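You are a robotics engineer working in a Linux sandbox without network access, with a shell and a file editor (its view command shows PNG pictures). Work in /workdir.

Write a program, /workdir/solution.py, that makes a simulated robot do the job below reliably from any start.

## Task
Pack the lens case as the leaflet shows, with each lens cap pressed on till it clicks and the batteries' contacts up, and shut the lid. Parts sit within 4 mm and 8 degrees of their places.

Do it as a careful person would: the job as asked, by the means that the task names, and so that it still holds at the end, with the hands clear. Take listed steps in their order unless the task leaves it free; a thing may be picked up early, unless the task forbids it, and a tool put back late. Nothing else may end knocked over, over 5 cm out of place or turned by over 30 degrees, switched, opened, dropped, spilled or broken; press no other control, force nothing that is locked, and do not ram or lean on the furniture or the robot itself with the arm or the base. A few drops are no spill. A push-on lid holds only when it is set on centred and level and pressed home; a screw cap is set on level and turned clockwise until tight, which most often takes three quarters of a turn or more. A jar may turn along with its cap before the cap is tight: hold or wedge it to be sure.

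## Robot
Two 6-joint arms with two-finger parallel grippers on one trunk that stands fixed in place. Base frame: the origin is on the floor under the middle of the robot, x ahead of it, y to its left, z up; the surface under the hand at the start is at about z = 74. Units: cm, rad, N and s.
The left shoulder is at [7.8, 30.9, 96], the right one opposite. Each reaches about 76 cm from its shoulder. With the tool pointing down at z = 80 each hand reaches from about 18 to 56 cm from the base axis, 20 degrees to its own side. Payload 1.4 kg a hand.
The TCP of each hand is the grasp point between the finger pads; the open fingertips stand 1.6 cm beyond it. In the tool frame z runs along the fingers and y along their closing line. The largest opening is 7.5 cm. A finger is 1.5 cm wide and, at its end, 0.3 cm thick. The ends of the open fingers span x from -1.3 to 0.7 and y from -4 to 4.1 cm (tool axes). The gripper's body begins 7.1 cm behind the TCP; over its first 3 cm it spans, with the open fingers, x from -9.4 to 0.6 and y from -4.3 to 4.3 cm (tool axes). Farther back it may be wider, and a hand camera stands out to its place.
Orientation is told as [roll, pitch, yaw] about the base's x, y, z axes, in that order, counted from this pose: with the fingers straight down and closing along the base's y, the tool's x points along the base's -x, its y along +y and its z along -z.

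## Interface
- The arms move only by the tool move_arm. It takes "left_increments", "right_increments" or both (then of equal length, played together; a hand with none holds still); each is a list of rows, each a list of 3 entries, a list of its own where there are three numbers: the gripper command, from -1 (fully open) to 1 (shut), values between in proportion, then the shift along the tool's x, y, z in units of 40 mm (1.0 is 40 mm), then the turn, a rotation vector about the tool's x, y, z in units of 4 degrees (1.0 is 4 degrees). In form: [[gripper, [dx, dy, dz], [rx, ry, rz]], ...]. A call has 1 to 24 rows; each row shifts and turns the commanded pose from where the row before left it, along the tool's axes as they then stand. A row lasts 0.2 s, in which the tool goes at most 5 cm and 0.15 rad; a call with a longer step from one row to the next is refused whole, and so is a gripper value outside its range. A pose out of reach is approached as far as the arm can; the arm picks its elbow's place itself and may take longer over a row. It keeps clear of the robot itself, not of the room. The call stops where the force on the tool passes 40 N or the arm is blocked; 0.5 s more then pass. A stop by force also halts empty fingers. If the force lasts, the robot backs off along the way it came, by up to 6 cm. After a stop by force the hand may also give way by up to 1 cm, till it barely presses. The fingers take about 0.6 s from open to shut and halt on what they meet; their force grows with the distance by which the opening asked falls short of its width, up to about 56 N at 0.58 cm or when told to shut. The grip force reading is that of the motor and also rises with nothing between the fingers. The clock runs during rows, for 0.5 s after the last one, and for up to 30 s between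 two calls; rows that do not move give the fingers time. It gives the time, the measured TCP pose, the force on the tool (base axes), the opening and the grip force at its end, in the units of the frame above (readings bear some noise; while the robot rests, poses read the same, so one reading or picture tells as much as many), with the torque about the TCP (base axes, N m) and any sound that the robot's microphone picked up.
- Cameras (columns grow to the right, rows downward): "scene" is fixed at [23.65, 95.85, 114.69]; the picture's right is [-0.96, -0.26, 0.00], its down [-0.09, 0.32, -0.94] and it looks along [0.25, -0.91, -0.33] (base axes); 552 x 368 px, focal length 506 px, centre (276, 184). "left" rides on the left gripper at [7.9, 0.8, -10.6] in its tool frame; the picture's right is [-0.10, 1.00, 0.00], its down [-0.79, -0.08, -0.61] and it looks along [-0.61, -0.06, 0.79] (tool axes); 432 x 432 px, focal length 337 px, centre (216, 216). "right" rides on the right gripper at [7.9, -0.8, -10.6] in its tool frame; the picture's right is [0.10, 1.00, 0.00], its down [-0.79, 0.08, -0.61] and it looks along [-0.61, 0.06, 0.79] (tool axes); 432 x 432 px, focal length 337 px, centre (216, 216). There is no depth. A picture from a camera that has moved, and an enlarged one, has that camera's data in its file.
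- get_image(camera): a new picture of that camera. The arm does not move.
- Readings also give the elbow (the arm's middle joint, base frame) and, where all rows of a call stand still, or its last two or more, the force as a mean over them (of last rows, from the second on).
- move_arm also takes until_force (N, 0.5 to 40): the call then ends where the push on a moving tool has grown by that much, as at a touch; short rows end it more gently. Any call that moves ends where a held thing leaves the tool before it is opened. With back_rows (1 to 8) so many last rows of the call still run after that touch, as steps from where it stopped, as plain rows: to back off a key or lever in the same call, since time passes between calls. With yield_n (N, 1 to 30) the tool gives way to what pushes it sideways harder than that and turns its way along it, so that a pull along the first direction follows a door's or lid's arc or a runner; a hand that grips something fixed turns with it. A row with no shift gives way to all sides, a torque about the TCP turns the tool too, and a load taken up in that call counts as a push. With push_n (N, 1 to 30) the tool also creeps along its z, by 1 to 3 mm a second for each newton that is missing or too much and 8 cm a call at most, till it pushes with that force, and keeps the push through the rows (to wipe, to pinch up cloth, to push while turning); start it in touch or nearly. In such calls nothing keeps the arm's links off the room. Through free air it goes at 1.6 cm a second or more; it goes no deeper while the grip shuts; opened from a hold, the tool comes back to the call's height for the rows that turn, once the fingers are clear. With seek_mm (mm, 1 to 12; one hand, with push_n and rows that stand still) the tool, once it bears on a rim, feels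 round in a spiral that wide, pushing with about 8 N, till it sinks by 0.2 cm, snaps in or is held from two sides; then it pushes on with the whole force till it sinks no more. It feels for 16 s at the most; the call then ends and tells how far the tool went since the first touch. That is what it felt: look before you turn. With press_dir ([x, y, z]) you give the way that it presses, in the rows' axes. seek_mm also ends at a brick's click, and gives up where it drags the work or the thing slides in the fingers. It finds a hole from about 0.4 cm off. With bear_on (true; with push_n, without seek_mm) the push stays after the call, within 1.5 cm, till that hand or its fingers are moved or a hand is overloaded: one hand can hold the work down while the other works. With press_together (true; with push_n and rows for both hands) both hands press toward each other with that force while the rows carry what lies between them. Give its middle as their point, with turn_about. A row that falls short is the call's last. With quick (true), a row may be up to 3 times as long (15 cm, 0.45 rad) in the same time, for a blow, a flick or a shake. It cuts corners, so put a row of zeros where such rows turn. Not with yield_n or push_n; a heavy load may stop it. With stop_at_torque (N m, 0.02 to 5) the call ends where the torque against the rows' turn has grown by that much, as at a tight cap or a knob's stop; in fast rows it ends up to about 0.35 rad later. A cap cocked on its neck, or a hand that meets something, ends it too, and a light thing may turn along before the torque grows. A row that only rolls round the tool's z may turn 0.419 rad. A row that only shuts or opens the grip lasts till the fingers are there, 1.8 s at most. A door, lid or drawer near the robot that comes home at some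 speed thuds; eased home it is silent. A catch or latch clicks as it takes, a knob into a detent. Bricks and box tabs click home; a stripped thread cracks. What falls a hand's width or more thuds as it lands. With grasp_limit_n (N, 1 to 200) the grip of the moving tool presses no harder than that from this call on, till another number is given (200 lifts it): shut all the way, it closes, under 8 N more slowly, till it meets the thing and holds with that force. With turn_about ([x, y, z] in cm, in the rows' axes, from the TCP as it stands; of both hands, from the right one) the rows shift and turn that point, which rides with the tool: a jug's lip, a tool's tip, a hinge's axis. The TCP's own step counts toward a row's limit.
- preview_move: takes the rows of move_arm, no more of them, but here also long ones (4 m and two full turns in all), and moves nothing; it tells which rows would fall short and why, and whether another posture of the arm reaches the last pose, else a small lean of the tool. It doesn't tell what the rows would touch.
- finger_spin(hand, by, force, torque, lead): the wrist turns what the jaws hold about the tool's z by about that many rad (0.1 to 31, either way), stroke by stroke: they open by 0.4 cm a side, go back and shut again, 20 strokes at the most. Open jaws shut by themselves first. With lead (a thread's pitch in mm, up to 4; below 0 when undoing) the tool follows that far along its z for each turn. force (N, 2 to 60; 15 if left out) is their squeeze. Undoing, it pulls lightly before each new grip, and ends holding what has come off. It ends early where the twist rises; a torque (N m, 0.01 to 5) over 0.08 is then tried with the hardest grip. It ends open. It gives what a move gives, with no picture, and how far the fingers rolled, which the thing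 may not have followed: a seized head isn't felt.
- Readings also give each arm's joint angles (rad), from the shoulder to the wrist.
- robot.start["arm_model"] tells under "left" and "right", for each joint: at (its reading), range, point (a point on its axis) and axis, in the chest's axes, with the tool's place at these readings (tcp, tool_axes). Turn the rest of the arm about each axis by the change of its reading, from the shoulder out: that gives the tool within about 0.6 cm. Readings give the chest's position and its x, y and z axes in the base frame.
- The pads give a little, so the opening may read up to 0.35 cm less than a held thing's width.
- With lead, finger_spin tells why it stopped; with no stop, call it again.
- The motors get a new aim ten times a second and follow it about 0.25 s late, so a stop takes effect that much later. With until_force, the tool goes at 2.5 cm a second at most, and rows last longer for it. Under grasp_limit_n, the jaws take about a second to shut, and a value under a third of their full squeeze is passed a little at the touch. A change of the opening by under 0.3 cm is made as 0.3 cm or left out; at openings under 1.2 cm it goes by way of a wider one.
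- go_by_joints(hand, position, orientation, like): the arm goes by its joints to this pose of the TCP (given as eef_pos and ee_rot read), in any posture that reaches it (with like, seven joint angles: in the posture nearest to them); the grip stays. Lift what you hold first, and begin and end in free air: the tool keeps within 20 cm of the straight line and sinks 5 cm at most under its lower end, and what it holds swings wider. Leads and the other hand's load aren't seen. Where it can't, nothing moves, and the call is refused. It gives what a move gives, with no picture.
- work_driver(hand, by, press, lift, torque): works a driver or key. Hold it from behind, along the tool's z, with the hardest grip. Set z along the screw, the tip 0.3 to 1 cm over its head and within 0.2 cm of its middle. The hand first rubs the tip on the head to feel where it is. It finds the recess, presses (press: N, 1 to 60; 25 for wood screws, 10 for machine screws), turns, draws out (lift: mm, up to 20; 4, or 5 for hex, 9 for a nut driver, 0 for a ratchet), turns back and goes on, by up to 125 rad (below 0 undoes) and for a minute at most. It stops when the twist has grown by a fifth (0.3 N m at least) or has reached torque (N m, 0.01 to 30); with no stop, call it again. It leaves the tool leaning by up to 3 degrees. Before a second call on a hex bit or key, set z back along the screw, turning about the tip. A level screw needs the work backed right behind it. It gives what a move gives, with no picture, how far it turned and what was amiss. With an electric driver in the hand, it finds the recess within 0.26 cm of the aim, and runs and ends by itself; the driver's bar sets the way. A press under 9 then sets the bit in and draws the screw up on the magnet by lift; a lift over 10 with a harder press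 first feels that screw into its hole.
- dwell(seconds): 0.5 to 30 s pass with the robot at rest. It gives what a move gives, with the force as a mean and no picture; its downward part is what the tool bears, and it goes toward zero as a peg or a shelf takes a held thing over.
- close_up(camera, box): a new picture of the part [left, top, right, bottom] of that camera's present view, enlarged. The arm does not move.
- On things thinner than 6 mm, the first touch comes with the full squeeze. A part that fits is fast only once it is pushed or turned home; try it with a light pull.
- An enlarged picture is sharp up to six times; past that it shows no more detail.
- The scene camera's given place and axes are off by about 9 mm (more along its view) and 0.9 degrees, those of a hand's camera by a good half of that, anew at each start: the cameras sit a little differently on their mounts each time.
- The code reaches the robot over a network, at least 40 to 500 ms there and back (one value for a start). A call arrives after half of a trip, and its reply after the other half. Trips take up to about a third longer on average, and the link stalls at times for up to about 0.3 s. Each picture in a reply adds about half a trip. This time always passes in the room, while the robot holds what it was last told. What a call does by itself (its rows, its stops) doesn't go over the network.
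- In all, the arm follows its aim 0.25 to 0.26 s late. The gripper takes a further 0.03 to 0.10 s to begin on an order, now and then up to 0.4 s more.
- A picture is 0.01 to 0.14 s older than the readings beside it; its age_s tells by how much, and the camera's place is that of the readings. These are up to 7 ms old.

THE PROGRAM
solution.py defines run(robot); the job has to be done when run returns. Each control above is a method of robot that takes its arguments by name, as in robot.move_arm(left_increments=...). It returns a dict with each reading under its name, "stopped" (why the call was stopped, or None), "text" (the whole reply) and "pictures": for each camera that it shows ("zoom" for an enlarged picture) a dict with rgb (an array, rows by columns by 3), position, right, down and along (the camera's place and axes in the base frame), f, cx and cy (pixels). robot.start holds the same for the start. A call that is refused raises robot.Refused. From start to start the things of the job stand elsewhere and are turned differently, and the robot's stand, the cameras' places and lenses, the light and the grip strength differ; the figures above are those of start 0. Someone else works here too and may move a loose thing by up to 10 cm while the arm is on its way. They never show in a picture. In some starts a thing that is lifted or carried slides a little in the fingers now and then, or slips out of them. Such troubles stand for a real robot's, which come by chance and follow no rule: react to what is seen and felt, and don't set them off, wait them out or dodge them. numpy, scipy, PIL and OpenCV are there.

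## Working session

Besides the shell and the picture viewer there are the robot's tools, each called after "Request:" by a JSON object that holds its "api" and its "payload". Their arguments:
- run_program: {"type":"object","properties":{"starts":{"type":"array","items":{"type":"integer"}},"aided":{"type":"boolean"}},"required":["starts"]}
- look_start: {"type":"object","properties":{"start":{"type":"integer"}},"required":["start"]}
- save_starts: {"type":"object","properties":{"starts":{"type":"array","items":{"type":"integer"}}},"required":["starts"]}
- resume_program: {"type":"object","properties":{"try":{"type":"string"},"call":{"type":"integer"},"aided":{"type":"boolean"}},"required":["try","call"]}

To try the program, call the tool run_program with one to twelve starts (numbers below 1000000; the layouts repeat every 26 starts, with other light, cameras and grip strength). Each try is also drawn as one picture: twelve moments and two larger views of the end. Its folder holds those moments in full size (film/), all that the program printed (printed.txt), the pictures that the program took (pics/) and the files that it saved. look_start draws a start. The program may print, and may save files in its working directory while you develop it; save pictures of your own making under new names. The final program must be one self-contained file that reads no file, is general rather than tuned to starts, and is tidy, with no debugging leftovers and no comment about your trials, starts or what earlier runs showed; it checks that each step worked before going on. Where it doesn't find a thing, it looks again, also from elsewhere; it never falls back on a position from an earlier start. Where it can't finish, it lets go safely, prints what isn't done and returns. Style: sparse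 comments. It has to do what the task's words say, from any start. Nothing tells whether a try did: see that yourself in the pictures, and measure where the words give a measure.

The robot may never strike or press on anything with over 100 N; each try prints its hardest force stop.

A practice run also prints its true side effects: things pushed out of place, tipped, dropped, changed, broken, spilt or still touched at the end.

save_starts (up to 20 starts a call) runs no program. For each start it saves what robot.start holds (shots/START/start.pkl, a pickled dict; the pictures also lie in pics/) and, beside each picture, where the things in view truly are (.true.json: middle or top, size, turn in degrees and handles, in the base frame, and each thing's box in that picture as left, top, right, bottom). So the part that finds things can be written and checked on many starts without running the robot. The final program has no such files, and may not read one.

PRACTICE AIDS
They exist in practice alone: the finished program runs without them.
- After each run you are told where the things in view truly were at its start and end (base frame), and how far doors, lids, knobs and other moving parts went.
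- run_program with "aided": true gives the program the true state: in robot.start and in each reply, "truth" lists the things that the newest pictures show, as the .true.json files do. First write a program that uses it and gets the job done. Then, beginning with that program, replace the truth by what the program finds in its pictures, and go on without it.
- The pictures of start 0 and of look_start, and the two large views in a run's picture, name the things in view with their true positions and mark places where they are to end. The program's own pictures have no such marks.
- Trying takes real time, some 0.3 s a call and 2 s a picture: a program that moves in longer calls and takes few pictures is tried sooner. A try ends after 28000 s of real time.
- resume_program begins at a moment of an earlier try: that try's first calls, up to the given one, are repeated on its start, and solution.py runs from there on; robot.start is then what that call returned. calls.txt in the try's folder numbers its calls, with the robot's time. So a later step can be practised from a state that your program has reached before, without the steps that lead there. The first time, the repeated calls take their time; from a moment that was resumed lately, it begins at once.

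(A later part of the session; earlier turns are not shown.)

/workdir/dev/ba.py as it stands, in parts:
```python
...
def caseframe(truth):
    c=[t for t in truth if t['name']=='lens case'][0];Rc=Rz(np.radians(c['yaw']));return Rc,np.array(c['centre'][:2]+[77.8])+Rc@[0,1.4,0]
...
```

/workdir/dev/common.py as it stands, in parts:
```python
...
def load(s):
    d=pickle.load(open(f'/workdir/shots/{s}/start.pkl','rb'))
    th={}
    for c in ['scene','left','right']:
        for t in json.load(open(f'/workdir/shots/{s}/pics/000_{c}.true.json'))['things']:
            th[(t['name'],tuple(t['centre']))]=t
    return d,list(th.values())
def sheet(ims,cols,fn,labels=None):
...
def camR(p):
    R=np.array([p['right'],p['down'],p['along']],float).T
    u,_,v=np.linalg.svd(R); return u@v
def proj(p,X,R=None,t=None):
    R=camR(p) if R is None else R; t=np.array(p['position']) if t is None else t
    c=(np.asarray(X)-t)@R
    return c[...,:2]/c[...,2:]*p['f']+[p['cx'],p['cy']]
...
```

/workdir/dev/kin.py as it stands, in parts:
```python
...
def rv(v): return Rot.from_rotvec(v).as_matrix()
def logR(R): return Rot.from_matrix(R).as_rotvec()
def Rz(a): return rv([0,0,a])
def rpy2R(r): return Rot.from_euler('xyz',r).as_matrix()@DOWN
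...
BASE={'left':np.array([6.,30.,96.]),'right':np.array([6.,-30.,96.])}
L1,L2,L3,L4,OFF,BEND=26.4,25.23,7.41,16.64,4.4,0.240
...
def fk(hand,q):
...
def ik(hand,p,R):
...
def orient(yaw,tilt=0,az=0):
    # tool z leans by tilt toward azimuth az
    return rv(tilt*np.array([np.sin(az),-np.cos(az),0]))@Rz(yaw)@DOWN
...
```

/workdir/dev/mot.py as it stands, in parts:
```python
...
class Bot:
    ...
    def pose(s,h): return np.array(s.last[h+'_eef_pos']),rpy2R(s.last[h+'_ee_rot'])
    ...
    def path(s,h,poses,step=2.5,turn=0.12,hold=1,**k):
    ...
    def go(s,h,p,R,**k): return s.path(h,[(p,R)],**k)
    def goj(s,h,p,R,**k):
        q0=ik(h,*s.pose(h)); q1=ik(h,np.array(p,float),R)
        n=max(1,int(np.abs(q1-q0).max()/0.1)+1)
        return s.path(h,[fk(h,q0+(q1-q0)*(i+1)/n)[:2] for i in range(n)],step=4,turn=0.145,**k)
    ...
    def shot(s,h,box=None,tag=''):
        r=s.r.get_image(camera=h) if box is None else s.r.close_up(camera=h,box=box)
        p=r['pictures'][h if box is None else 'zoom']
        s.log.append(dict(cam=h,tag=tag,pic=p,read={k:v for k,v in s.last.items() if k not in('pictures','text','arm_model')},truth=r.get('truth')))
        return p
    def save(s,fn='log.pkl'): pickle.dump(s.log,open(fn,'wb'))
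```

View /workdir/view/a.png

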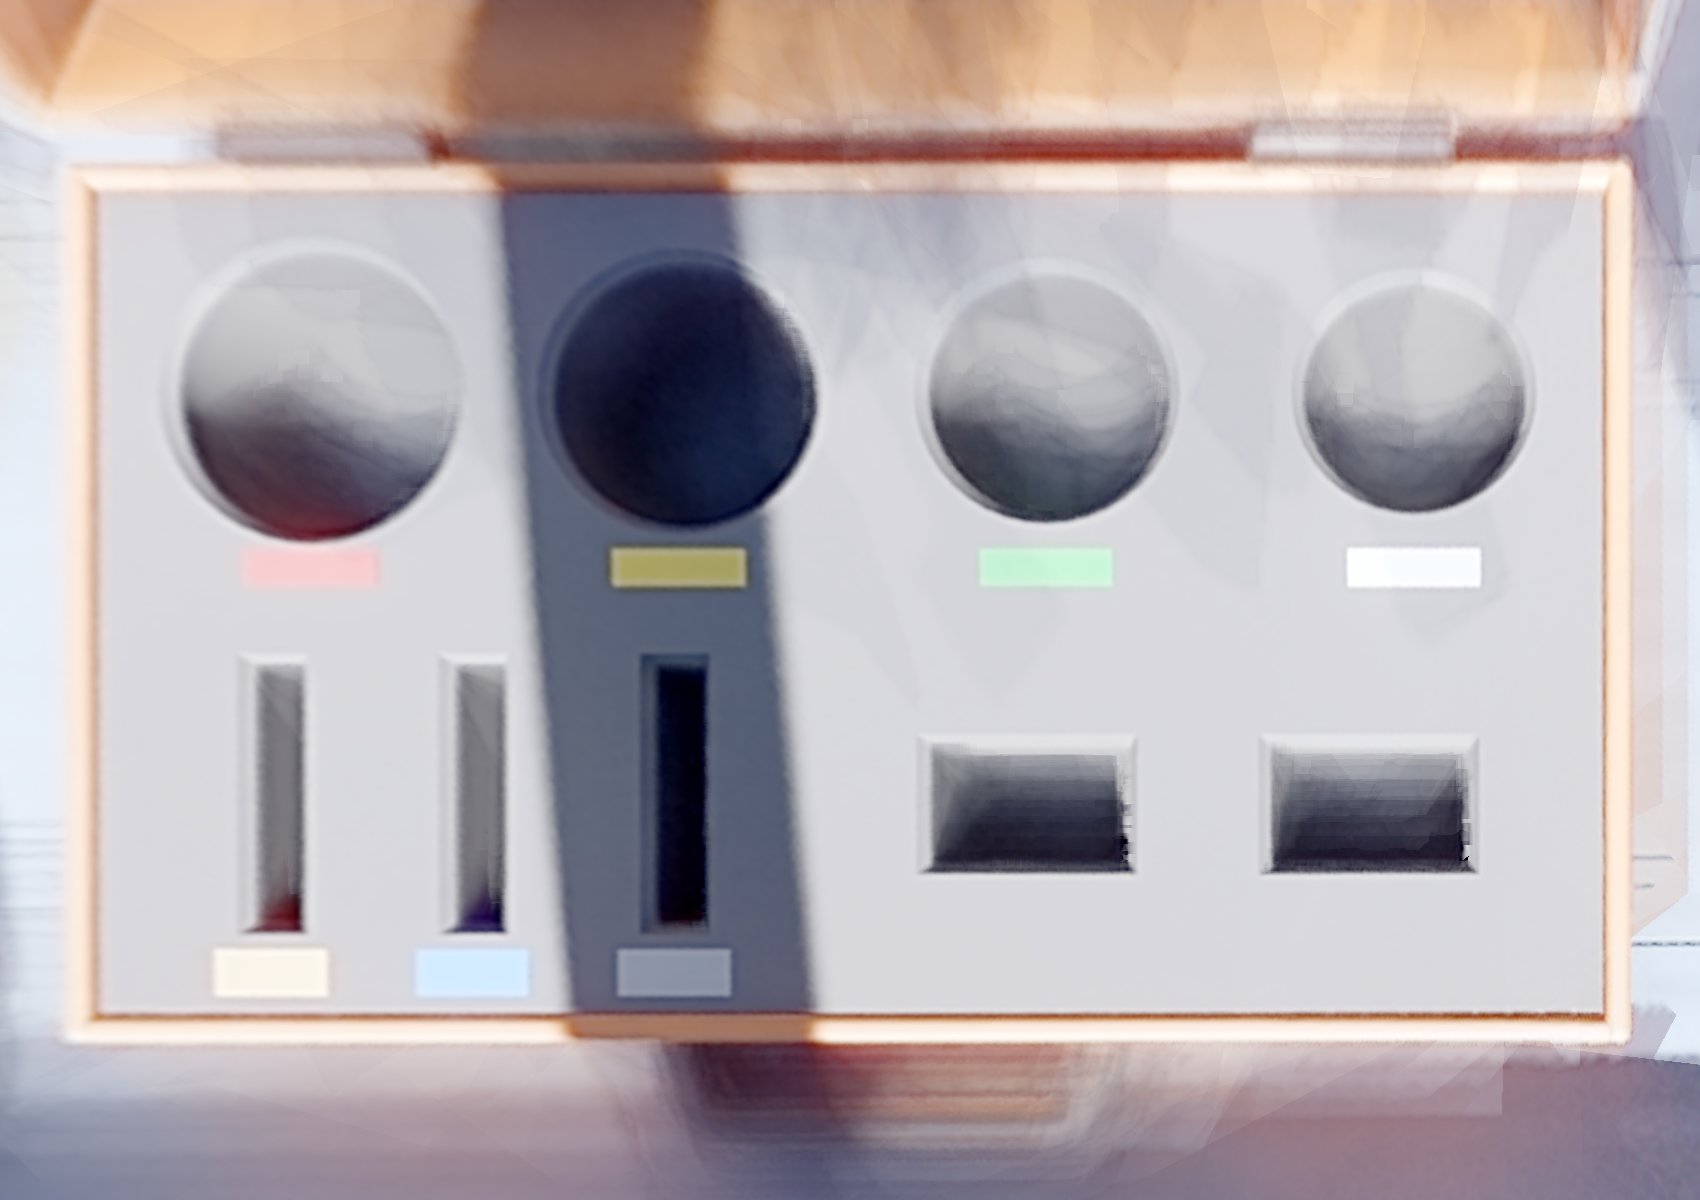

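```bash
cd /workdir; cat > dev/t3.py <<'E'
import sys; sys.path.insert(0,'dev')
from ba import *
np.set_printoptions(precision=2,suppress=True,linewidth=170)
run=sys.argv[1]
V,D,n=pickle.load(open(run+'/ba.pkl','rb'))
L=pickle.load(open(run+'/log.pkl','rb'));Rc,oc=caseframe(sum([l['truth'] for l in L],[]))
def jac(h,q):
    p,R,(S,E,W,J)=fk(h,q);H=Rz(q[0]);y=H[:,1]
    ax=np.array([[0,0,1],y,y,y,(H@rv([0,q[1]+q[2]+q[3],0]))[:,0],R[:,2]]);pt=np.array([BASE[h],S,E,W,J,J])
    return ax,pt,p,R
def grav(h,q):
    ax,pt,p,R=jac(h,q);S,E,W,J=pt[1:5]
    ms=[(1.2,(S+E)/2,1),(1.0,(E+W)/2,2),(.4,(W+J)/2,3),(.4,J,4),(.6,J+R@[0,0,7],5)]
    return np.array([sum(np.cross((c-pt[j])/100,[0,0,-9.8*m])@ax[j] for m,c,k in ms if k>=j) for j in range(6)])
obs=[]
for k,(p,R,t) in enumerate(V):
    h=L[k]['cam'];rd=L[k]['read'];P,Q=np.array(rd[h+'_eef_pos']),rpy2R(rd[h+'_ee_rot'])
    q=ik(h,P,Q);obs.append((h,q,Q.T@camR(p),Q.T@(p['position']-P),R,t*0.9928,grav(h,q),np.sign(q-obs[-1][1]) if obs else q*0))
def res(x,mode):
    o=[]
    for h,q,Cr,Ct,R,t,g,sg in obs:
        y=x[3:].reshape(2,-1)[int(h=='left')]
        dq=np.radians(y[:6]+y[12:18]*g*(mode>0)+y[18:24]*sg*(mode>1)+y[24:30]*np.tanh(g/0.1)*(mode>2))
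        P,Q,_=fk(h,q+dq);Rcam=Q@Cr@rv(np.radians(y[6:9]));tc=P+Q@(Ct+y[9:12])
        Rw=Rz(np.radians(x[2]))@Rc@R;tw=Rz(np.radians(x[2]))@Rc@t+oc+[x[0],x[1],0]
        tgt=t+R[:,2]*0-(R[:,2]-0.3*R[:,1])*t[2]/(R[:,2]-0.3*R[:,1])[2];c=R.T@(tgt-t)
        o.append(np.r_[(tw+Rw@c-tc-Rcam@c)*10,np.degrees(logR(Rw@Rcam.T))*4])
    return np.array(o)
for mode in range(4):
    r=least_squares(lambda x:np.r_[res(x,mode).ravel(),x[:2]*20,x[2]*3,x[3:]*0.3],np.zeros(63),loss='soft_l1')
    e=res(r.x,mode);print('mode',mode,'rms mm',e[:,:3].std(0),'deg',e[:,3:].std(0)/4,r.x[:3])
    for y in r.x[3:].reshape(2,-1): print('  off',y[:6],'cam',y[6:12],'flex',y[12:18],'lash',y[18:24],y[24:])
print(np.array([o[6] for o in obs]).mean(0),np.array([o[6] for o in obs]).std(0),obs[0][2:4],obs[5][2:4])
E
python3 dev/t3.py runs/006_start22
```

```text
mode 0 rms mm [0.76 1.16 0.79] deg [0.18 0.16 0.17] [-0.27 -0.02 -0.19]
  off [-0.11  0.11  0.37  0.41  0.48 -0.2 ] cam [ 0.17 -0.08  0.03  0.06  0.21 -0.37] flex [ 0.  0. -0.  0. -0.  0.] lash [ 0.  0.  0.  0. -0.  0.] [ 0. -0.  0. -0. -0.  0.]
  off [ 0.04  0.56 -0.11  0.94 -1.16 -0.76] cam [ 0.42  0.46 -0.09  0.17 -0.07  0.18] flex [0. 0. 0. 0. 0. 0.] lash [0. 0. 0. 0. 0. 0.] [0. 0. 0. 0. 0. 0.]
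mode 1 rms mm [0.69 1.02 0.68] deg [0.17 0.15 0.16] [-0.21 -0.01 -0.21]
  off [-0.19 -0.44 -1.76  0.63  0.47 -0.13] cam [ 0.22  0.03 -0.05  0.06  0.21 -0.2 ] flex [-0.    0.06  0.36  0.66 -0.7  -0.  ] lash [-0.  0. -0. -0. -0.  0.] [-0. -0. -0. -0.  0. -0.]
  off [ 0.1   0.2  -1.18  1.29 -1.14 -0.68] cam [ 0.42  0.46 -0.06  0.16 -0.08  0.39] flex [0.   0.03 0.14 0.6  0.38 0.  ] lash [0. 0. 0. 0. 0. 0.] [0. 0. 0. 0. 0. 0.]
mode 2 rms mm [0.54 0.76 0.66] deg [0.17 0.14 0.13] [-0.15 -0.01 -0.24]
  off [-0.22 -0.11 -2.27  0.54  0.47 -0.31] cam [ 0.19 -0.1   0.09  0.11  0.26 -0.33] flex [-0.    0.06  0.44  0.45 -0.64  0.  ] lash [-0.14 -0.03  0.01 -0.01 -0.03 -0.01] [-0.  0. -0. -0. -0.  0.]
  off [ 0.16  0.3  -2.07  1.27 -1.14 -0.59] cam [ 0.4   0.48 -0.08  0.15 -0.07  0.33] flex [-0.    0.04  0.32  0.34  0.37  0.  ] lash [-0.11 -0.02  0.02 -0.01 -0.04 -0.02] [0. 0. 0. 0. 0. 0.]
mode 3 rms mm [0.46 0.74 0.67] deg [0.16 0.13 0.13] [-0.13 -0.01 -0.24]
  off [-0.23 -0.05 -1.06  0.51  0.46 -0.25] cam [ 0.21 -0.07  0.04  0.12  0.24 -0.31] flex [ 0.    0.06  0.39  0.02 -2.45 -0.  ] lash [-0.14 -0.04  0.    0.02  0.   -0.01] [ 0.   -0.05 -1.06  0.25  0.31 -0.  ]
  off [ 0.19  0.2  -1.05  1.23 -1.14 -0.57] cam [ 0.4   0.47 -0.08  0.15 -0.07  0.3 ] flex [ 0.    0.03  0.32 -0.01 -0.28 -0.  ] lash [-0.11 -0.02  0.02  0.   -0.04 -0.02] [-0.    0.2  -1.05  0.12  0.07  0.  ]
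[0.   8.32 4.78 0.17 0.01 0.  ] [0.   1.45 0.14 0.17 0.07 0.  ] (array([[ 0.1 , -0.79, -0.61],
       [ 1.  ,  0.07,  0.06],
       [-0.  , -0.61,  0.79]]), array([  7.98,  -0.75, -10.61])) (array([[ 0.1 , -0.79, -0.61],
       [ 1.  ,  0.08,  0.06],
       [ 0.  , -0.61,  0.79]]), array([  7.96,  -0.74, -10.6 ]))
```

```bash
cd /workdir; cat > solution.py <<'E'
import sys; sys.path.insert(0,'/workdir/dev')
from mot import *
from common import proj
def run(robot):
    b=Bot(robot); sc=robot.start['pictures']['scene']; h='left'
    cam=np.array(sc['position'])
    J=np.array([42,22,112.]); a0=np.arctan2(*(cam-J)[1::-1])-np.pi/2
    for yaw,g in ((0,-1),(np.pi/2,-1),(-np.pi/2,-1),(-np.pi/2,1),(0,1)):
        R=orient(a0+yaw); p=J+R@[OFF,0,L4]
        b.g[h]=g
        b.goj(h,p,R); b.go(h,p,R)
        u,v=proj(sc,J-[0,0,3])
        b.shot('scene',[max(0,int(u-150)),max(0,int(v-120)),int(u+150),int(v+120)])
        u,v=proj(sc,J-[0,0,11])
        b.shot('scene',[max(0,int(u-100)),max(0,int(v-65)),int(u+100),int(v+65)])
        b.shot(h)
    b.save()
E
```

```text
(no output)
```

Request:
{"api": "run_program", "payload": {"starts": [21], "aided": true}}

```text
start 21: the program ran to its end; ended at 35 s after 26 calls; force stops 0; side effects: none; picture: runs/007_start21/film.png
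truly, at the start (base frame, cm): lens case middle [46.0, 0.4, 75.9], turned -77.0 degrees; red-ringed lens middle [39.7, 25.0, 76.4], turned -169.0 degrees; yellow-ringed lens middle [27.2, 15.2, 76.6], turned 140.0 degrees; green-ringed lens middle [48.1, 32.1, 76.7], turned -166.0 degrees; white-ringed lens middle [32.0, 29.1, 76.9], turned -151.0 degrees; orange filter middle [57.4, 28.3, 77.1], turned -92.0 degrees; blue filter middle [57.7, 36.7, 77.1], turned -92.0 degrees; grey filter middle [57.6, 32.5, 77.1], turned -92.0 degrees; camera battery middle [32.4, -26.6, 76.6], turned 109.0 degrees; camera battery middle [30.9, -34.9, 76.6], turned 39.0 degrees; red lens cap middle [47.7, -29.3, 74.7], turned -60.0 degrees; yellow lens cap middle [56.7, -35.7, 74.7], turned -118.0 degrees; green lens cap middle [39.0, -26.5, 74.7], turned 36.0 degrees; lens case lid middle [61.5, 3.9, 85.5], turned to 108.0 degrees (shut 0.0, open 108.0); filter rack middle [57.6, 32.5, 75.0], turned -92.0 degrees
truly, at the end (base frame, cm): lens case middle [46.0, 0.4, 75.9], turned -77.0 degrees; red-ringed lens middle [39.7, 25.0, 76.4], turned -169.0 degrees; yellow-ringed lens middle [27.2, 15.2, 76.6], turned 140.0 degrees; green-ringed lens middle [48.1, 32.1, 76.7], turned -166.0 degrees; white-ringed lens middle [32.0, 29.1, 76.9], turned -151.0 degrees; orange filter middle [57.4, 28.3, 77.1], turned -92.0 degrees; blue filter middle [57.7, 36.7, 77.1], turned -92.0 degrees; grey filter middle [57.6, 32.5, 77.1], turned -92.0 degrees; camera battery middle [32.4, -26.6, 76.6], turned 109.0 degrees; camera battery middle [30.9, -34.9, 76.6], turned 39.0 degrees; red lens cap middle [47.7, -29.3, 74.7], turned -60.0 degrees; yellow lens cap middle [56.7, -35.7, 74.7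], turned -118.0 degrees; green lens cap middle [39.0, -26.5, 74.7], turned 36.0 degrees; lens case lid middle [61.5, 3.9, 85.5], turned to 108.0 degrees (shut 0.0, open 108.0); filter rack middle [57.6, 32.5, 75.0], turned -92.0 degrees; leaflet middle [76.8, 31.0, 87.3], turned -93.0 degrees
truly, parts that move: lens case lid turns from 0 (shut) to 108 (open) degrees: 108 at the start, 108 to 108 on the way, 108 at the end
```

```bash
cd /workdir; d=$(ls -d runs/* | tail -1); cat > dev/t4.py <<'E'
import sys; sys.path.insert(0,'dev')
from common import *
from kin import *
L=pickle.load(open(sys.argv[1]+'/log.pkl','rb'));ims=[]
for k,ax in [(0,0),(3,1),(6,1),(1,0),(4,1),(7,1)]:
    l=L[k];p=l['pic'];rd=l['read'];P,Q=np.array(rd['left_eef_pos']),rpy2R(rd['left_ee_rot'])
    s=20;a,z=np.meshgrid(np.arange(-15*s,15*s)/s,np.arange(-30*s,5*s)/s)
    X=np.stack([a,0*a,z],-1) if ax==0 else np.stack([0*a-4.4,a,z],-1)
    m=(proj(p,P+X@Q.T)-.5).astype(np.float32);im=cv2.remap(p['rgb'],m[...,0],m[...,1],cv2.INTER_CUBIC)
    im=(255*(im/255.)**0.6).astype(np.uint8)
    for x in range(-15,16,5): cv2.line(im,((x+15)*s,0),((x+15)*s,35*s),(0,255,255) if x else (255,0,0),1)
    for x in range(-30,5,5): cv2.line(im,(0,(x+30)*s),(30*s,(x+30)*s),(0,255,255) if x else (255,0,0),1)
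    ims.append(im)
sheet(ims,3,'view/a.png')
E
python3 dev/t4.py $d
```

```text
(no output)
```

View /workdir/view/a.png

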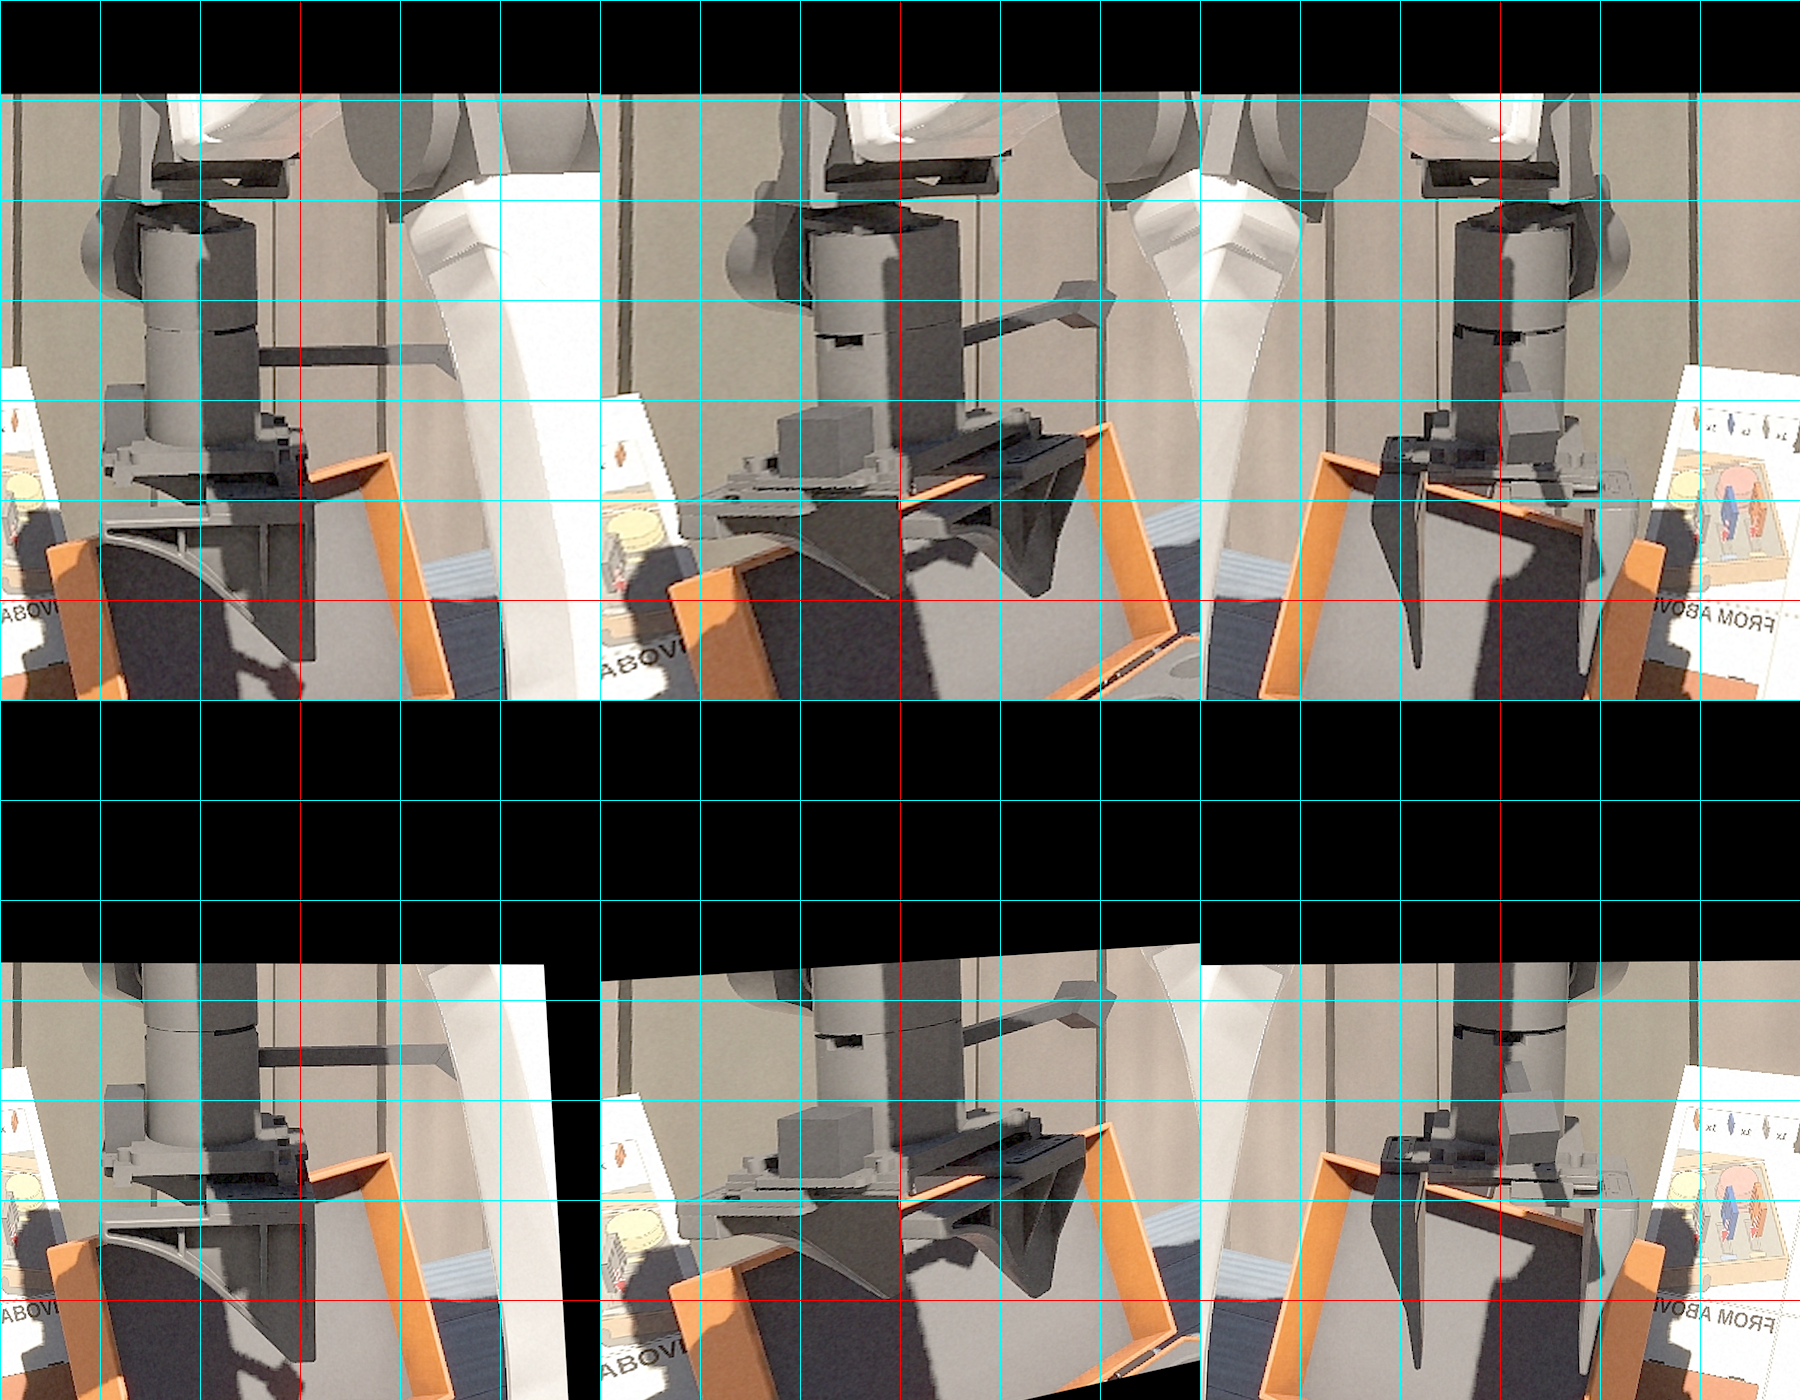

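```bash
cd /workdir; cat > solution.py <<'E'
import sys; sys.path.insert(0,'/workdir/dev')
from mot import *
np.set_printoptions(precision=2,suppress=True)
def run(robot):
    b=Bot(robot); h='right'
    def tr(n):
        r=robot.get_image(camera='scene')
        return [t for t in r['truth'] if t['name']==n][0]
    def st(r,tag=''): print(tag,r[h+'_eef_pos'],r[h+'_ft_force'],r['stopped'],[l for l in r['text'].split('\n') if not l.startswith(('left_','right_','chest','t:','right joints'))])
    case=tr('lens case'); Rc=Rz(np.radians(case['yaw'])); o=np.array(case['centre'][:2]+[77.8])+Rc@[0,1.3,0]
    b.goj('left',[25,45,100],orient(0))
    w=o+Rc@[3.5,-4,0]; R=orient(0.3); b.g[h]=1
    b.goj(h,w+[-3,0,15],R); b.go(h,w+[0,0,4],R); st(b.go(h,w+[0,0,-0.5],R,step=1))
    for i in range(6): st(b.go(h,w+[-1.5*i-1.5,0,-0.5],R,step=0.5)); print(tr('lens case'))
    b.go(h,b.pose(h)[0]+[0.5,0,0],R); b.go(h,b.pose(h)[0]+[0,0,10],R)
    case=tr('lens case'); lid=tr('lens case lid'); print(lid); Rc=Rz(np.radians(case['yaw'])); o=np.array(case['centre'][:2]+[77.8])+Rc@[0,1.3,0]
    piv=np.array(lid['pivot'])
    def pt(a,r,d): a=np.radians(a); return piv+Rc@[6,-r*np.cos(a)+d*np.sin(a),r*np.sin(a)+d*np.cos(a)]
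    R=orient(0.3,0.15,0.3)
    b.goj(h,[25,-10,102],R); b.go(h,np.r_[pt(108,16,6)[:2],100],R); st(b.go(h,pt(108,17,6),R))
    for a in range(100,-1,-10):
        st(b.go(h,pt(a,17 if a>70 else 15,4.4+1.2*np.cos(np.radians(a))),R,step=1),a); print(tr('lens case lid')['now'])
    for i in range(3): st(b.go(h,b.pose(h)[0]-[0,0,0.7],R,step=0.3)); print(tr('lens case lid')['now'])
    b.go(h,b.pose(h)[0]+[0,0,10],R); print(tr('lens case lid'))
E
```

```text
(no output)
```

Request:
{"api": "run_program", "payload": {"starts": [22], "aided": true}}

```text
start 22: the program ran to its end; ended at 67 s after 54 calls; force stops 1, the hardest at 45 N; side effects: none; picture: runs/008_start22/film.png
truly, at the start (base frame, cm): lens case middle [38.1, 0.0, 75.9], turned -90.0 degrees; red-ringed lens middle [30.7, 25.0, 76.4], turned -84.0 degrees; yellow-ringed lens middle [50.8, 41.0, 76.6], turned 71.0 degrees; green-ringed lens middle [35.1, 42.7, 76.7], turned -130.0 degrees; white-ringed lens middle [30.1, 34.7, 76.9], turned -120.0 degrees; orange filter middle [47.4, 24.5, 77.1], turned -111.0 degrees; blue filter middle [50.4, 32.4, 77.1], turned -111.0 degrees; grey filter middle [48.9, 28.5, 77.1], turned -111.0 degrees; camera battery middle [58.7, -30.3, 76.6], turned 54.0 degrees; camera battery middle [46.2, -25.8, 76.6], turned -128.0 degrees; red lens cap middle [27.2, -23.6, 74.7], turned -163.0 degrees; yellow lens cap middle [53.9, -21.9, 74.7], turned 44.0 degrees; green lens cap middle [35.4, -23.4, 74.7], turned 60.0 degrees; lens case lid middle [54.0, -0.1, 85.5], turned to 108.0 degrees (shut 0.0, open 108.0); filter rack middle [48.9, 28.5, 75.0], turned -111.0 degrees
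truly, at the end (base frame, cm): lens case middle [27.5, -0.4, 75.9], turned -97.0 degrees; red-ringed lens middle [30.7, 25.0, 76.4], turned -84.0 degrees; yellow-ringed lens middle [50.8, 41.0, 76.6], turned 71.0 degrees; green-ringed lens middle [35.1, 42.7, 76.7], turned -130.0 degrees; white-ringed lens middle [30.1, 34.7, 76.9], turned -120.0 degrees; orange filter middle [47.4, 24.5, 77.1], turned -111.0 degrees; blue filter middle [50.4, 32.4, 77.1], turned -111.0 degrees; grey filter middle [48.9, 28.5, 77.1], turned -111.0 degrees; camera battery middle [58.7, -30.3, 76.6], turned 54.0 degrees; camera battery middle [46.2, -25.8, 76.6], turned -128.0 degrees; red lens cap middle [27.2, -23.6, 74.7], turned -163.0 degrees; yellow lens cap middle [53.9, -21.9, 74.7], turned 44.0 degrees; green lens cap middle [35.4, -23.4, 74.7], turned 60.0 degrees; white lens cap middle [56.2, 1.3, 74.7], turned -64.0 degrees; lens case lid middle [28.6, -0.5, 80.9], turned to -0.0 degrees (shut 0.0, open 108.0); filter rack middle [48.9, 28.5, 75.0], turned -111.0 degrees
truly, parts that move: lens case lid turns from 0 (shut) to 108 (open) degrees: 108 at the start, -0 to 108 on the way, -0 at the end
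-94.0, 'tilt': 0, 'foot_top_z': [74.0, 77.8]}
 [29.14, -2.27, 77.66] [16.2, -0.1, 9.6] None []
{'name': 'lens case', 'centre': [33.8, 0.6, 75.9], 'size': [31.0, 20.0, 3.8], 'yaw': -96.0, 'tilt': 0, 'foot_top_z': [74.0, 77.8]}
 [25.21, -2.43, 77.83] [10.8, 0.9, 7.6] None []
{'name': 'lens case', 'centre': [29.9, 0.6, 75.9], 'size': [31.0, 20.0, 3.8], 'yaw': -97.0, 'tilt': 0, 'foot_top_z': [74.0, 77.8]}
{'name': 'lens case lid', 'centre': [43.2, -2.4, 85.5], 'handles': [[43.7, -2.4, 95.3]], 'moves': 'turns', 'axis': [0.13, 0.99, 0.0], 'pivot': [37.6, -1.7, 77.8], 'now': 108.0, 'shut_open': [0.0, 108.0]}
 [47.34, -9.21, 94.34] [-2.3, -2.5, 5.3] None []
100 [45.78, -8.88, 95.06] [3.3, -2.2, 12.2] None []
108.0
90 [44.86, -8.77, 95.35] [11.3, -1.1, 13.4] None []
107.7
80 [31.43, -7.22, 96.5] [-2.8, -0.2, 10.7] None []
59.2
70 [30.12, -7.18, 95.76] [-9.7, 0.9, 24.2] None []
53.8
STOP stopped in row 6 (right hand): the force on the tool passed its limit at 45 N (the readings are from after the stop); the commanded pose is now the measured one
60 [28.22, -7.46, 96.51] [-1.4, -1.7, 1.4] stopped in row 6 (right hand): the force on the tool passed its limit at 45 N (the readings are from after the stop); the commanded pose is now the measured one ['stops so far: 1, the hardest at 45 N', 'stopped in row 6 (right hand): the force on the tool passed its limit at 45 N (the readings are from after the stop); the commanded pose is now the measured one']
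0.4
50 [33.35, -6.74, 91.7] [1.2, -0.7, -0.1] None ['stops so far: 1, the hardest at 45 N']
-0.0
40 [29.09, -6.79, 91.33] [1.9, 1.0, 0.0] None ['stops so far: 1, the hardest at 45 N']
-0.0
30 [26.56, -6.35, 90.16] [1.9, 1.8, 0.7] None ['stops so far: 1, the hardest at 45 N']
-0.0
20 [24.7, -6.1, 87.95] [0.8, 1.2, 0.8] None ['stops so far: 1, the hardest at 45 N']
-0.0
10 [23.26, -5.95, 86.15] [1.0, -0.1, -0.2] None ['stops so far: 1, the hardest at 45 N']
-0.0
0 [22.08, -5.76, 83.78] [-0.4, -1.5, 4.4] None ['stops so far: 1, the hardest at 45 N']
-0.0
 [22.07, -5.75, 83.73] [-1.2, -2.4, 10.6] None ['stops so far: 1, the hardest at 45 N']
-0.0
 [22.02, -5.73, 83.67] [-1.8, -3.6, 15.5] None ['stops so far: 1, the hardest at 45 N']
-0.0
 [22.01, -5.71, 83.65] [-0.1, -2.1, 19.8] None ['stops so far: 1, the hardest at 45 N']
-0.0
{'name': 'lens case lid', 'centre': [28.6, -0.5, 80.9], 'handles': [[19.2, 0.7, 78.3]], 'moves': 'turns', 'axis': [0.13, 0.99, 0.0], 'pivot': [37.6, -1.7, 77.8], 'now': -0.0, 'shut_open': [0.0, 108.0]}
```

```bash
cd /workdir; d=$(ls -d runs/* | tail -1); cat $d/printed.txt | cut -c1-250; cp $d/film.png view/a.png
```

```text
 [35.54, -3.35, 78.58] [-0.1, 1.7, 6.8] None []
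 [34.65, -3.29, 77.79] [1.4, 0.7, 8.4] None []
{'name': 'lens case', 'centre': [38.1, 0.0, 75.9], 'size': [31.0, 20.0, 3.8], 'yaw': -90.0, 'tilt': 0, 'foot_top_z': [74.0, 77.8]}
 [34.43, -3.21, 77.72] [4.9, -1.4, 10.4] None []
{'name': 'lens case', 'centre': [38.1, 0.0, 75.9], 'size': [31.0, 20.0, 3.8], 'yaw': -90.0, 'tilt': 0, 'foot_top_z': [74.0, 77.8]}
 [34.17, -3.15, 77.69] [10.0, -2.7, 10.4] None []
{'name': 'lens case', 'centre': [38.1, 0.0, 75.9], 'size': [31.0, 20.0, 3.8], 'yaw': -90.0, 'tilt': 0, 'foot_top_z': [74.0, 77.8]}
 [31.68, -2.47, 77.67] [10.4, -4.0, 9.4] None []
{'name': 'lens case', 'centre': [36.0, 0.4, 75.9], 'size': [31.0, 20.0, 3.8], 'yaw': -94.0, 'tilt': 0, 'foot_top_z': [74.0, 77.8]}
 [29.14, -2.27, 77.66] [16.2, -0.1, 9.6] None []
{'name': 'lens case', 'centre': [33.8, 0.6, 75.9], 'size': [31.0, 20.0, 3.8], 'yaw': -96.0, 'tilt': 0, 'foot_top_z': [74.0, 77.8]}
 [25.21, -2.43, 77.83] [10.8, 0.9, 7.6] None []
{'name': 'lens case', 'centre': [29.9, 0.6, 75.9], 'size': [31.0, 20.0, 3.8], 'yaw': -97.0, 'tilt': 0, 'foot_top_z': [74.0, 77.8]}
{'name': 'lens case lid', 'centre': [43.2, -2.4, 85.5], 'handles': [[43.7, -2.4, 95.3]], 'moves': 'turns', 'axis': [0.13, 0.99, 0.0], 'pivot': [37.6, -1.7, 77.8], 'now': 108.0, 'shut_open': [0.0, 108.0]}
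 [47.34, -9.21, 94.34] [-2.3, -2.5, 5.3] None []
100 [45.78, -8.88, 95.06] [3.3, -2.2, 12.2] None []
108.0
90 [44.86, -8.77, 95.35] [11.3, -1.1, 13.4] None []
107.7
80 [31.43, -7.22, 96.5] [-2.8, -0.2, 10.7] None []
59.2
70 [30.12, -7.18, 95.76] [-9.7, 0.9, 24.2] None []
53.8
STOP stopped in row 6 (right hand): the force on the tool passed its limit at 45 N (the readings are from after the stop); the commanded pose is now the measured one
60 [28.22, -7.46, 96.51] [-1.4, -1.7, 1.4] stopped in row 6 (right hand): the force on the tool passed its limit at 45 N (the readings are from after the stop); the commanded pose is now the measured one ['stops so far: 1, the hardest at 45 N', 'stop
0.4
50 [33.35, -6.74, 91.7] [1.2, -0.7, -0.1] None ['stops so far: 1, the hardest at 45 N']
-0.0
40 [29.09, -6.79, 91.33] [1.9, 1.0, 0.0] None ['stops so far: 1, the hardest at 45 N']
-0.0
30 [26.56, -6.35, 90.16] [1.9, 1.8, 0.7] None ['stops so far: 1, the hardest at 45 N']
-0.0
20 [24.7, -6.1, 87.95] [0.8, 1.2, 0.8] None ['stops so far: 1, the hardest at 45 N']
-0.0
10 [23.26, -5.95, 86.15] [1.0, -0.1, -0.2] None ['stops so far: 1, the hardest at 45 N']
-0.0
0 [22.08, -5.76, 83.78] [-0.4, -1.5, 4.4] None ['stops so far: 1, the hardest at 45 N']
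-0.0
 [22.07, -5.75, 83.73] [-1.2, -2.4, 10.6] None ['stops so far: 1, the hardest at 45 N']
-0.0
 [22.02, -5.73, 83.67] [-1.8, -3.6, 15.5] None ['stops so far: 1, the hardest at 45 N']
-0.0
 [22.01, -5.71, 83.65] [-0.1, -2.1, 19.8] None ['stops so far: 1, the hardest at 45 N']
-0.0
{'name': 'lens case lid', 'centre': [28.6, -0.5, 80.9], 'handles': [[19.2, 0.7, 78.3]], 'moves': 'turns', 'axis': [0.13, 0.99, 0.0], 'pivot': [37.6, -1.7, 77.8], 'now': -0.0, 'shut_open': [0.0, 108.0]}
```

View /workdir/view/a.png

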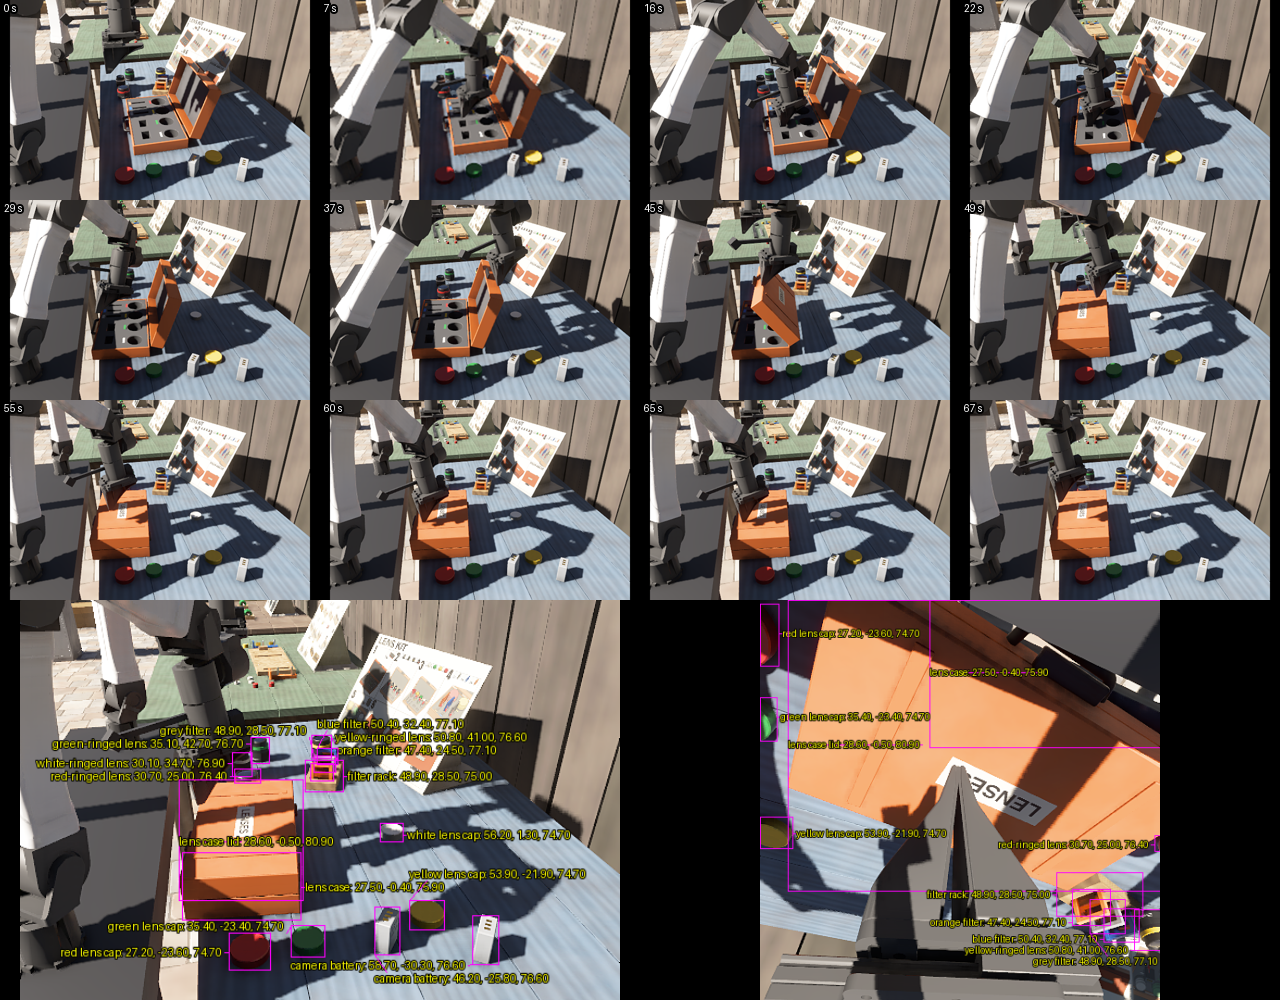

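```bash
cd /workdir; cat > dev/t5.py <<'E'
import sys; sys.path.insert(0,'dev')
from common import *
from kin import *
np.set_printoptions(precision=1,suppress=True,linewidth=170)
print([t for l in pickle.load(open('runs/007_start21/log.pkl','rb')) for t in l['truth'] if t['name']=='leaflet'][:1])
for q in ([0,-0.25,1.9,1.45,0,0],[0,0.1,1.45,1.45,0,0],[0,0.35,1.1,1.45,0,0],[0,0.2,1.45,1.45,-0.3,1.57],[0,0.2,1.45,1.45,0.3,1.57],[0,0.5,1.0,1.45,0.4,1.57],[0,0.6,0.75,1.45,0.45,1.57],[0,0.6,0.75,1.45,0.45,2.0]):
    p,R,(S,E,W,J)=fk('left',np.array(q));c=p+R@[7.9,0,-10.6]
    pts=[]
    for u,v in((0,0),(432,0),(0,170),(432,170),(216,330)):
        d=R@(np.array([-.61,0,.79])+np.array([0,1,0])*(u-216)/337+np.array([-.79,0,-.61])*(v-216)/337);pts.append((c+d*(75-c[2])/d[2]-BASE['left'])[:2])
    print(q,p-[6,30,0],c-[6,30,0],np.array(pts).ravel(),min((p+R@x)[2] for x in([0,4,1.6],[0,-4,1.6],[-9.5,6,-4.3],[-9.5,-6,-4.3])))
E
python3 dev/t5.py
```

```text
[{'name': 'leaflet', 'centre': [76.8, 31.0, 87.3], 'size': [42.0, 19.3, 26.5], 'yaw': -93.0, 'tilt': 0, 'foot_top_z': [74.0, 100.5]}]
[0, -0.25, 1.9, 1.45, 0, 0] [ 17.    0.  101.4] [  8.6   0.  111.7] [ 13.4 -20.   13.4  20.   31.8 -27.6  31.8  27.6  69.1   0. ] 99.80794819447331
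[0, 0.1, 1.45, 1.45, 0, 0] [ 28.1   0.  104.3] [ 18.7   0.  113.7] [ 27.8 -21.5  27.8  21.5  49.  -31.3  49.   31.3  99.8   0. ] 102.75943071087427
[0, 0.35, 1.1, 1.45, 0, 0] [ 36.1   0.  105.3] [ 25.9   0.  113.7] [ 39.2 -22.1  39.2  22.1  63.  -34.1  63.   34.1 133.5   0. ] 103.74834512730597
[0, 0.2, 1.45, 1.45, -0.3, 1.57] [ 33.1   9.1 103.9] [ 32.5  13.5 116.4] [ 11.9  22.2  57.7  22.7   8.    4.4  62.1   4.   34.3 -20.2] 102.23108585435072
[0, 0.2, 1.45, 1.45, 0.3, 1.57] [ 33.2  -0.7 101.3] [ 32.8  10.  109.1] [  14.8   -3.7   54.7   -4.3    3.5  -25.4   67.5  -28.2   34.3 -105.7] 99.63463898546193
[0, 0.5, 1.0, 1.45, 0.4, 1.57] [ 43.3  -2.4 102.9] [ 42.1   9.  109.4] [  29.2   -7.7   73.5  -12.1   17.5  -29.5   96.   -49.1   48.9 -176.5] 100.67355233751275
[0, 0.6, 0.75, 1.45, 0.45, 1.57] [ 47.6  -3.3 106.1] [ 45.6   8.4 111.9] [  37.3  -10.6   92.4  -21.6   25.3  -32.5  137.   -87.2   58.9 -275.6] 103.40750627828005
[0, 0.6, 0.75, 1.45, 0.45, 2.0] [ 49.3  -3.6 106.9] [ 50.3   7.4 114. ] [  43.9   -3.5   97.3  -41.2   28.8  -15.7  112.7 -118.6   12.1 -123.1] 103.6236458602208
```

```bash
cd /workdir; df -h . | tail -1; cat > solution.py <<'E'
import sys; sys.path.insert(0,'/workdir/dev')
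from mot import *
def run(robot):
    b=Bot(robot)
    def goq(h,q):
        q0=ik(h,*b.pose(h)); q=np.array(q,float)
        n=max(1,int(np.abs(q-q0).max()/0.1)+1)
        b.path(h,[fk(h,q0+(q-q0)*(i+1)/n)[:2] for i in range(n)],step=4,turn=0.145,hold=2)
    for h,sg in(('right',-1),('left',1)):
        p,R=b.pose(h); b.go(h,[p[0],p[1],101],R)
        goq(h,[sg*0.5,-0.2,1.8,1.48,0,0])
    for h,sg in(('right',-1),('left',1)):
        hs=[0.4,0,-0.4,-0.8]
        for a in hs: goq(h,[sg*a,-0.2,1.8,1.48,0,0]); b.shot(h)
        for a in hs[::-1]: goq(h,[sg*a,0.25,1.25,1.48,0,0]); b.shot(h)
        for a in [0.2,-0.15,-0.5,-0.85]: goq(h,[sg*a,0.58,0.92,1.45,-0.25*sg,1.57*sg]); b.shot(h)
        goq(h,[sg*0.5,-0.2,1.8,1.48,0,0])
    b.shot('scene')
    b.save()
E
```

```text
/dev/vda        252G  1.6G   80G   2% /
```

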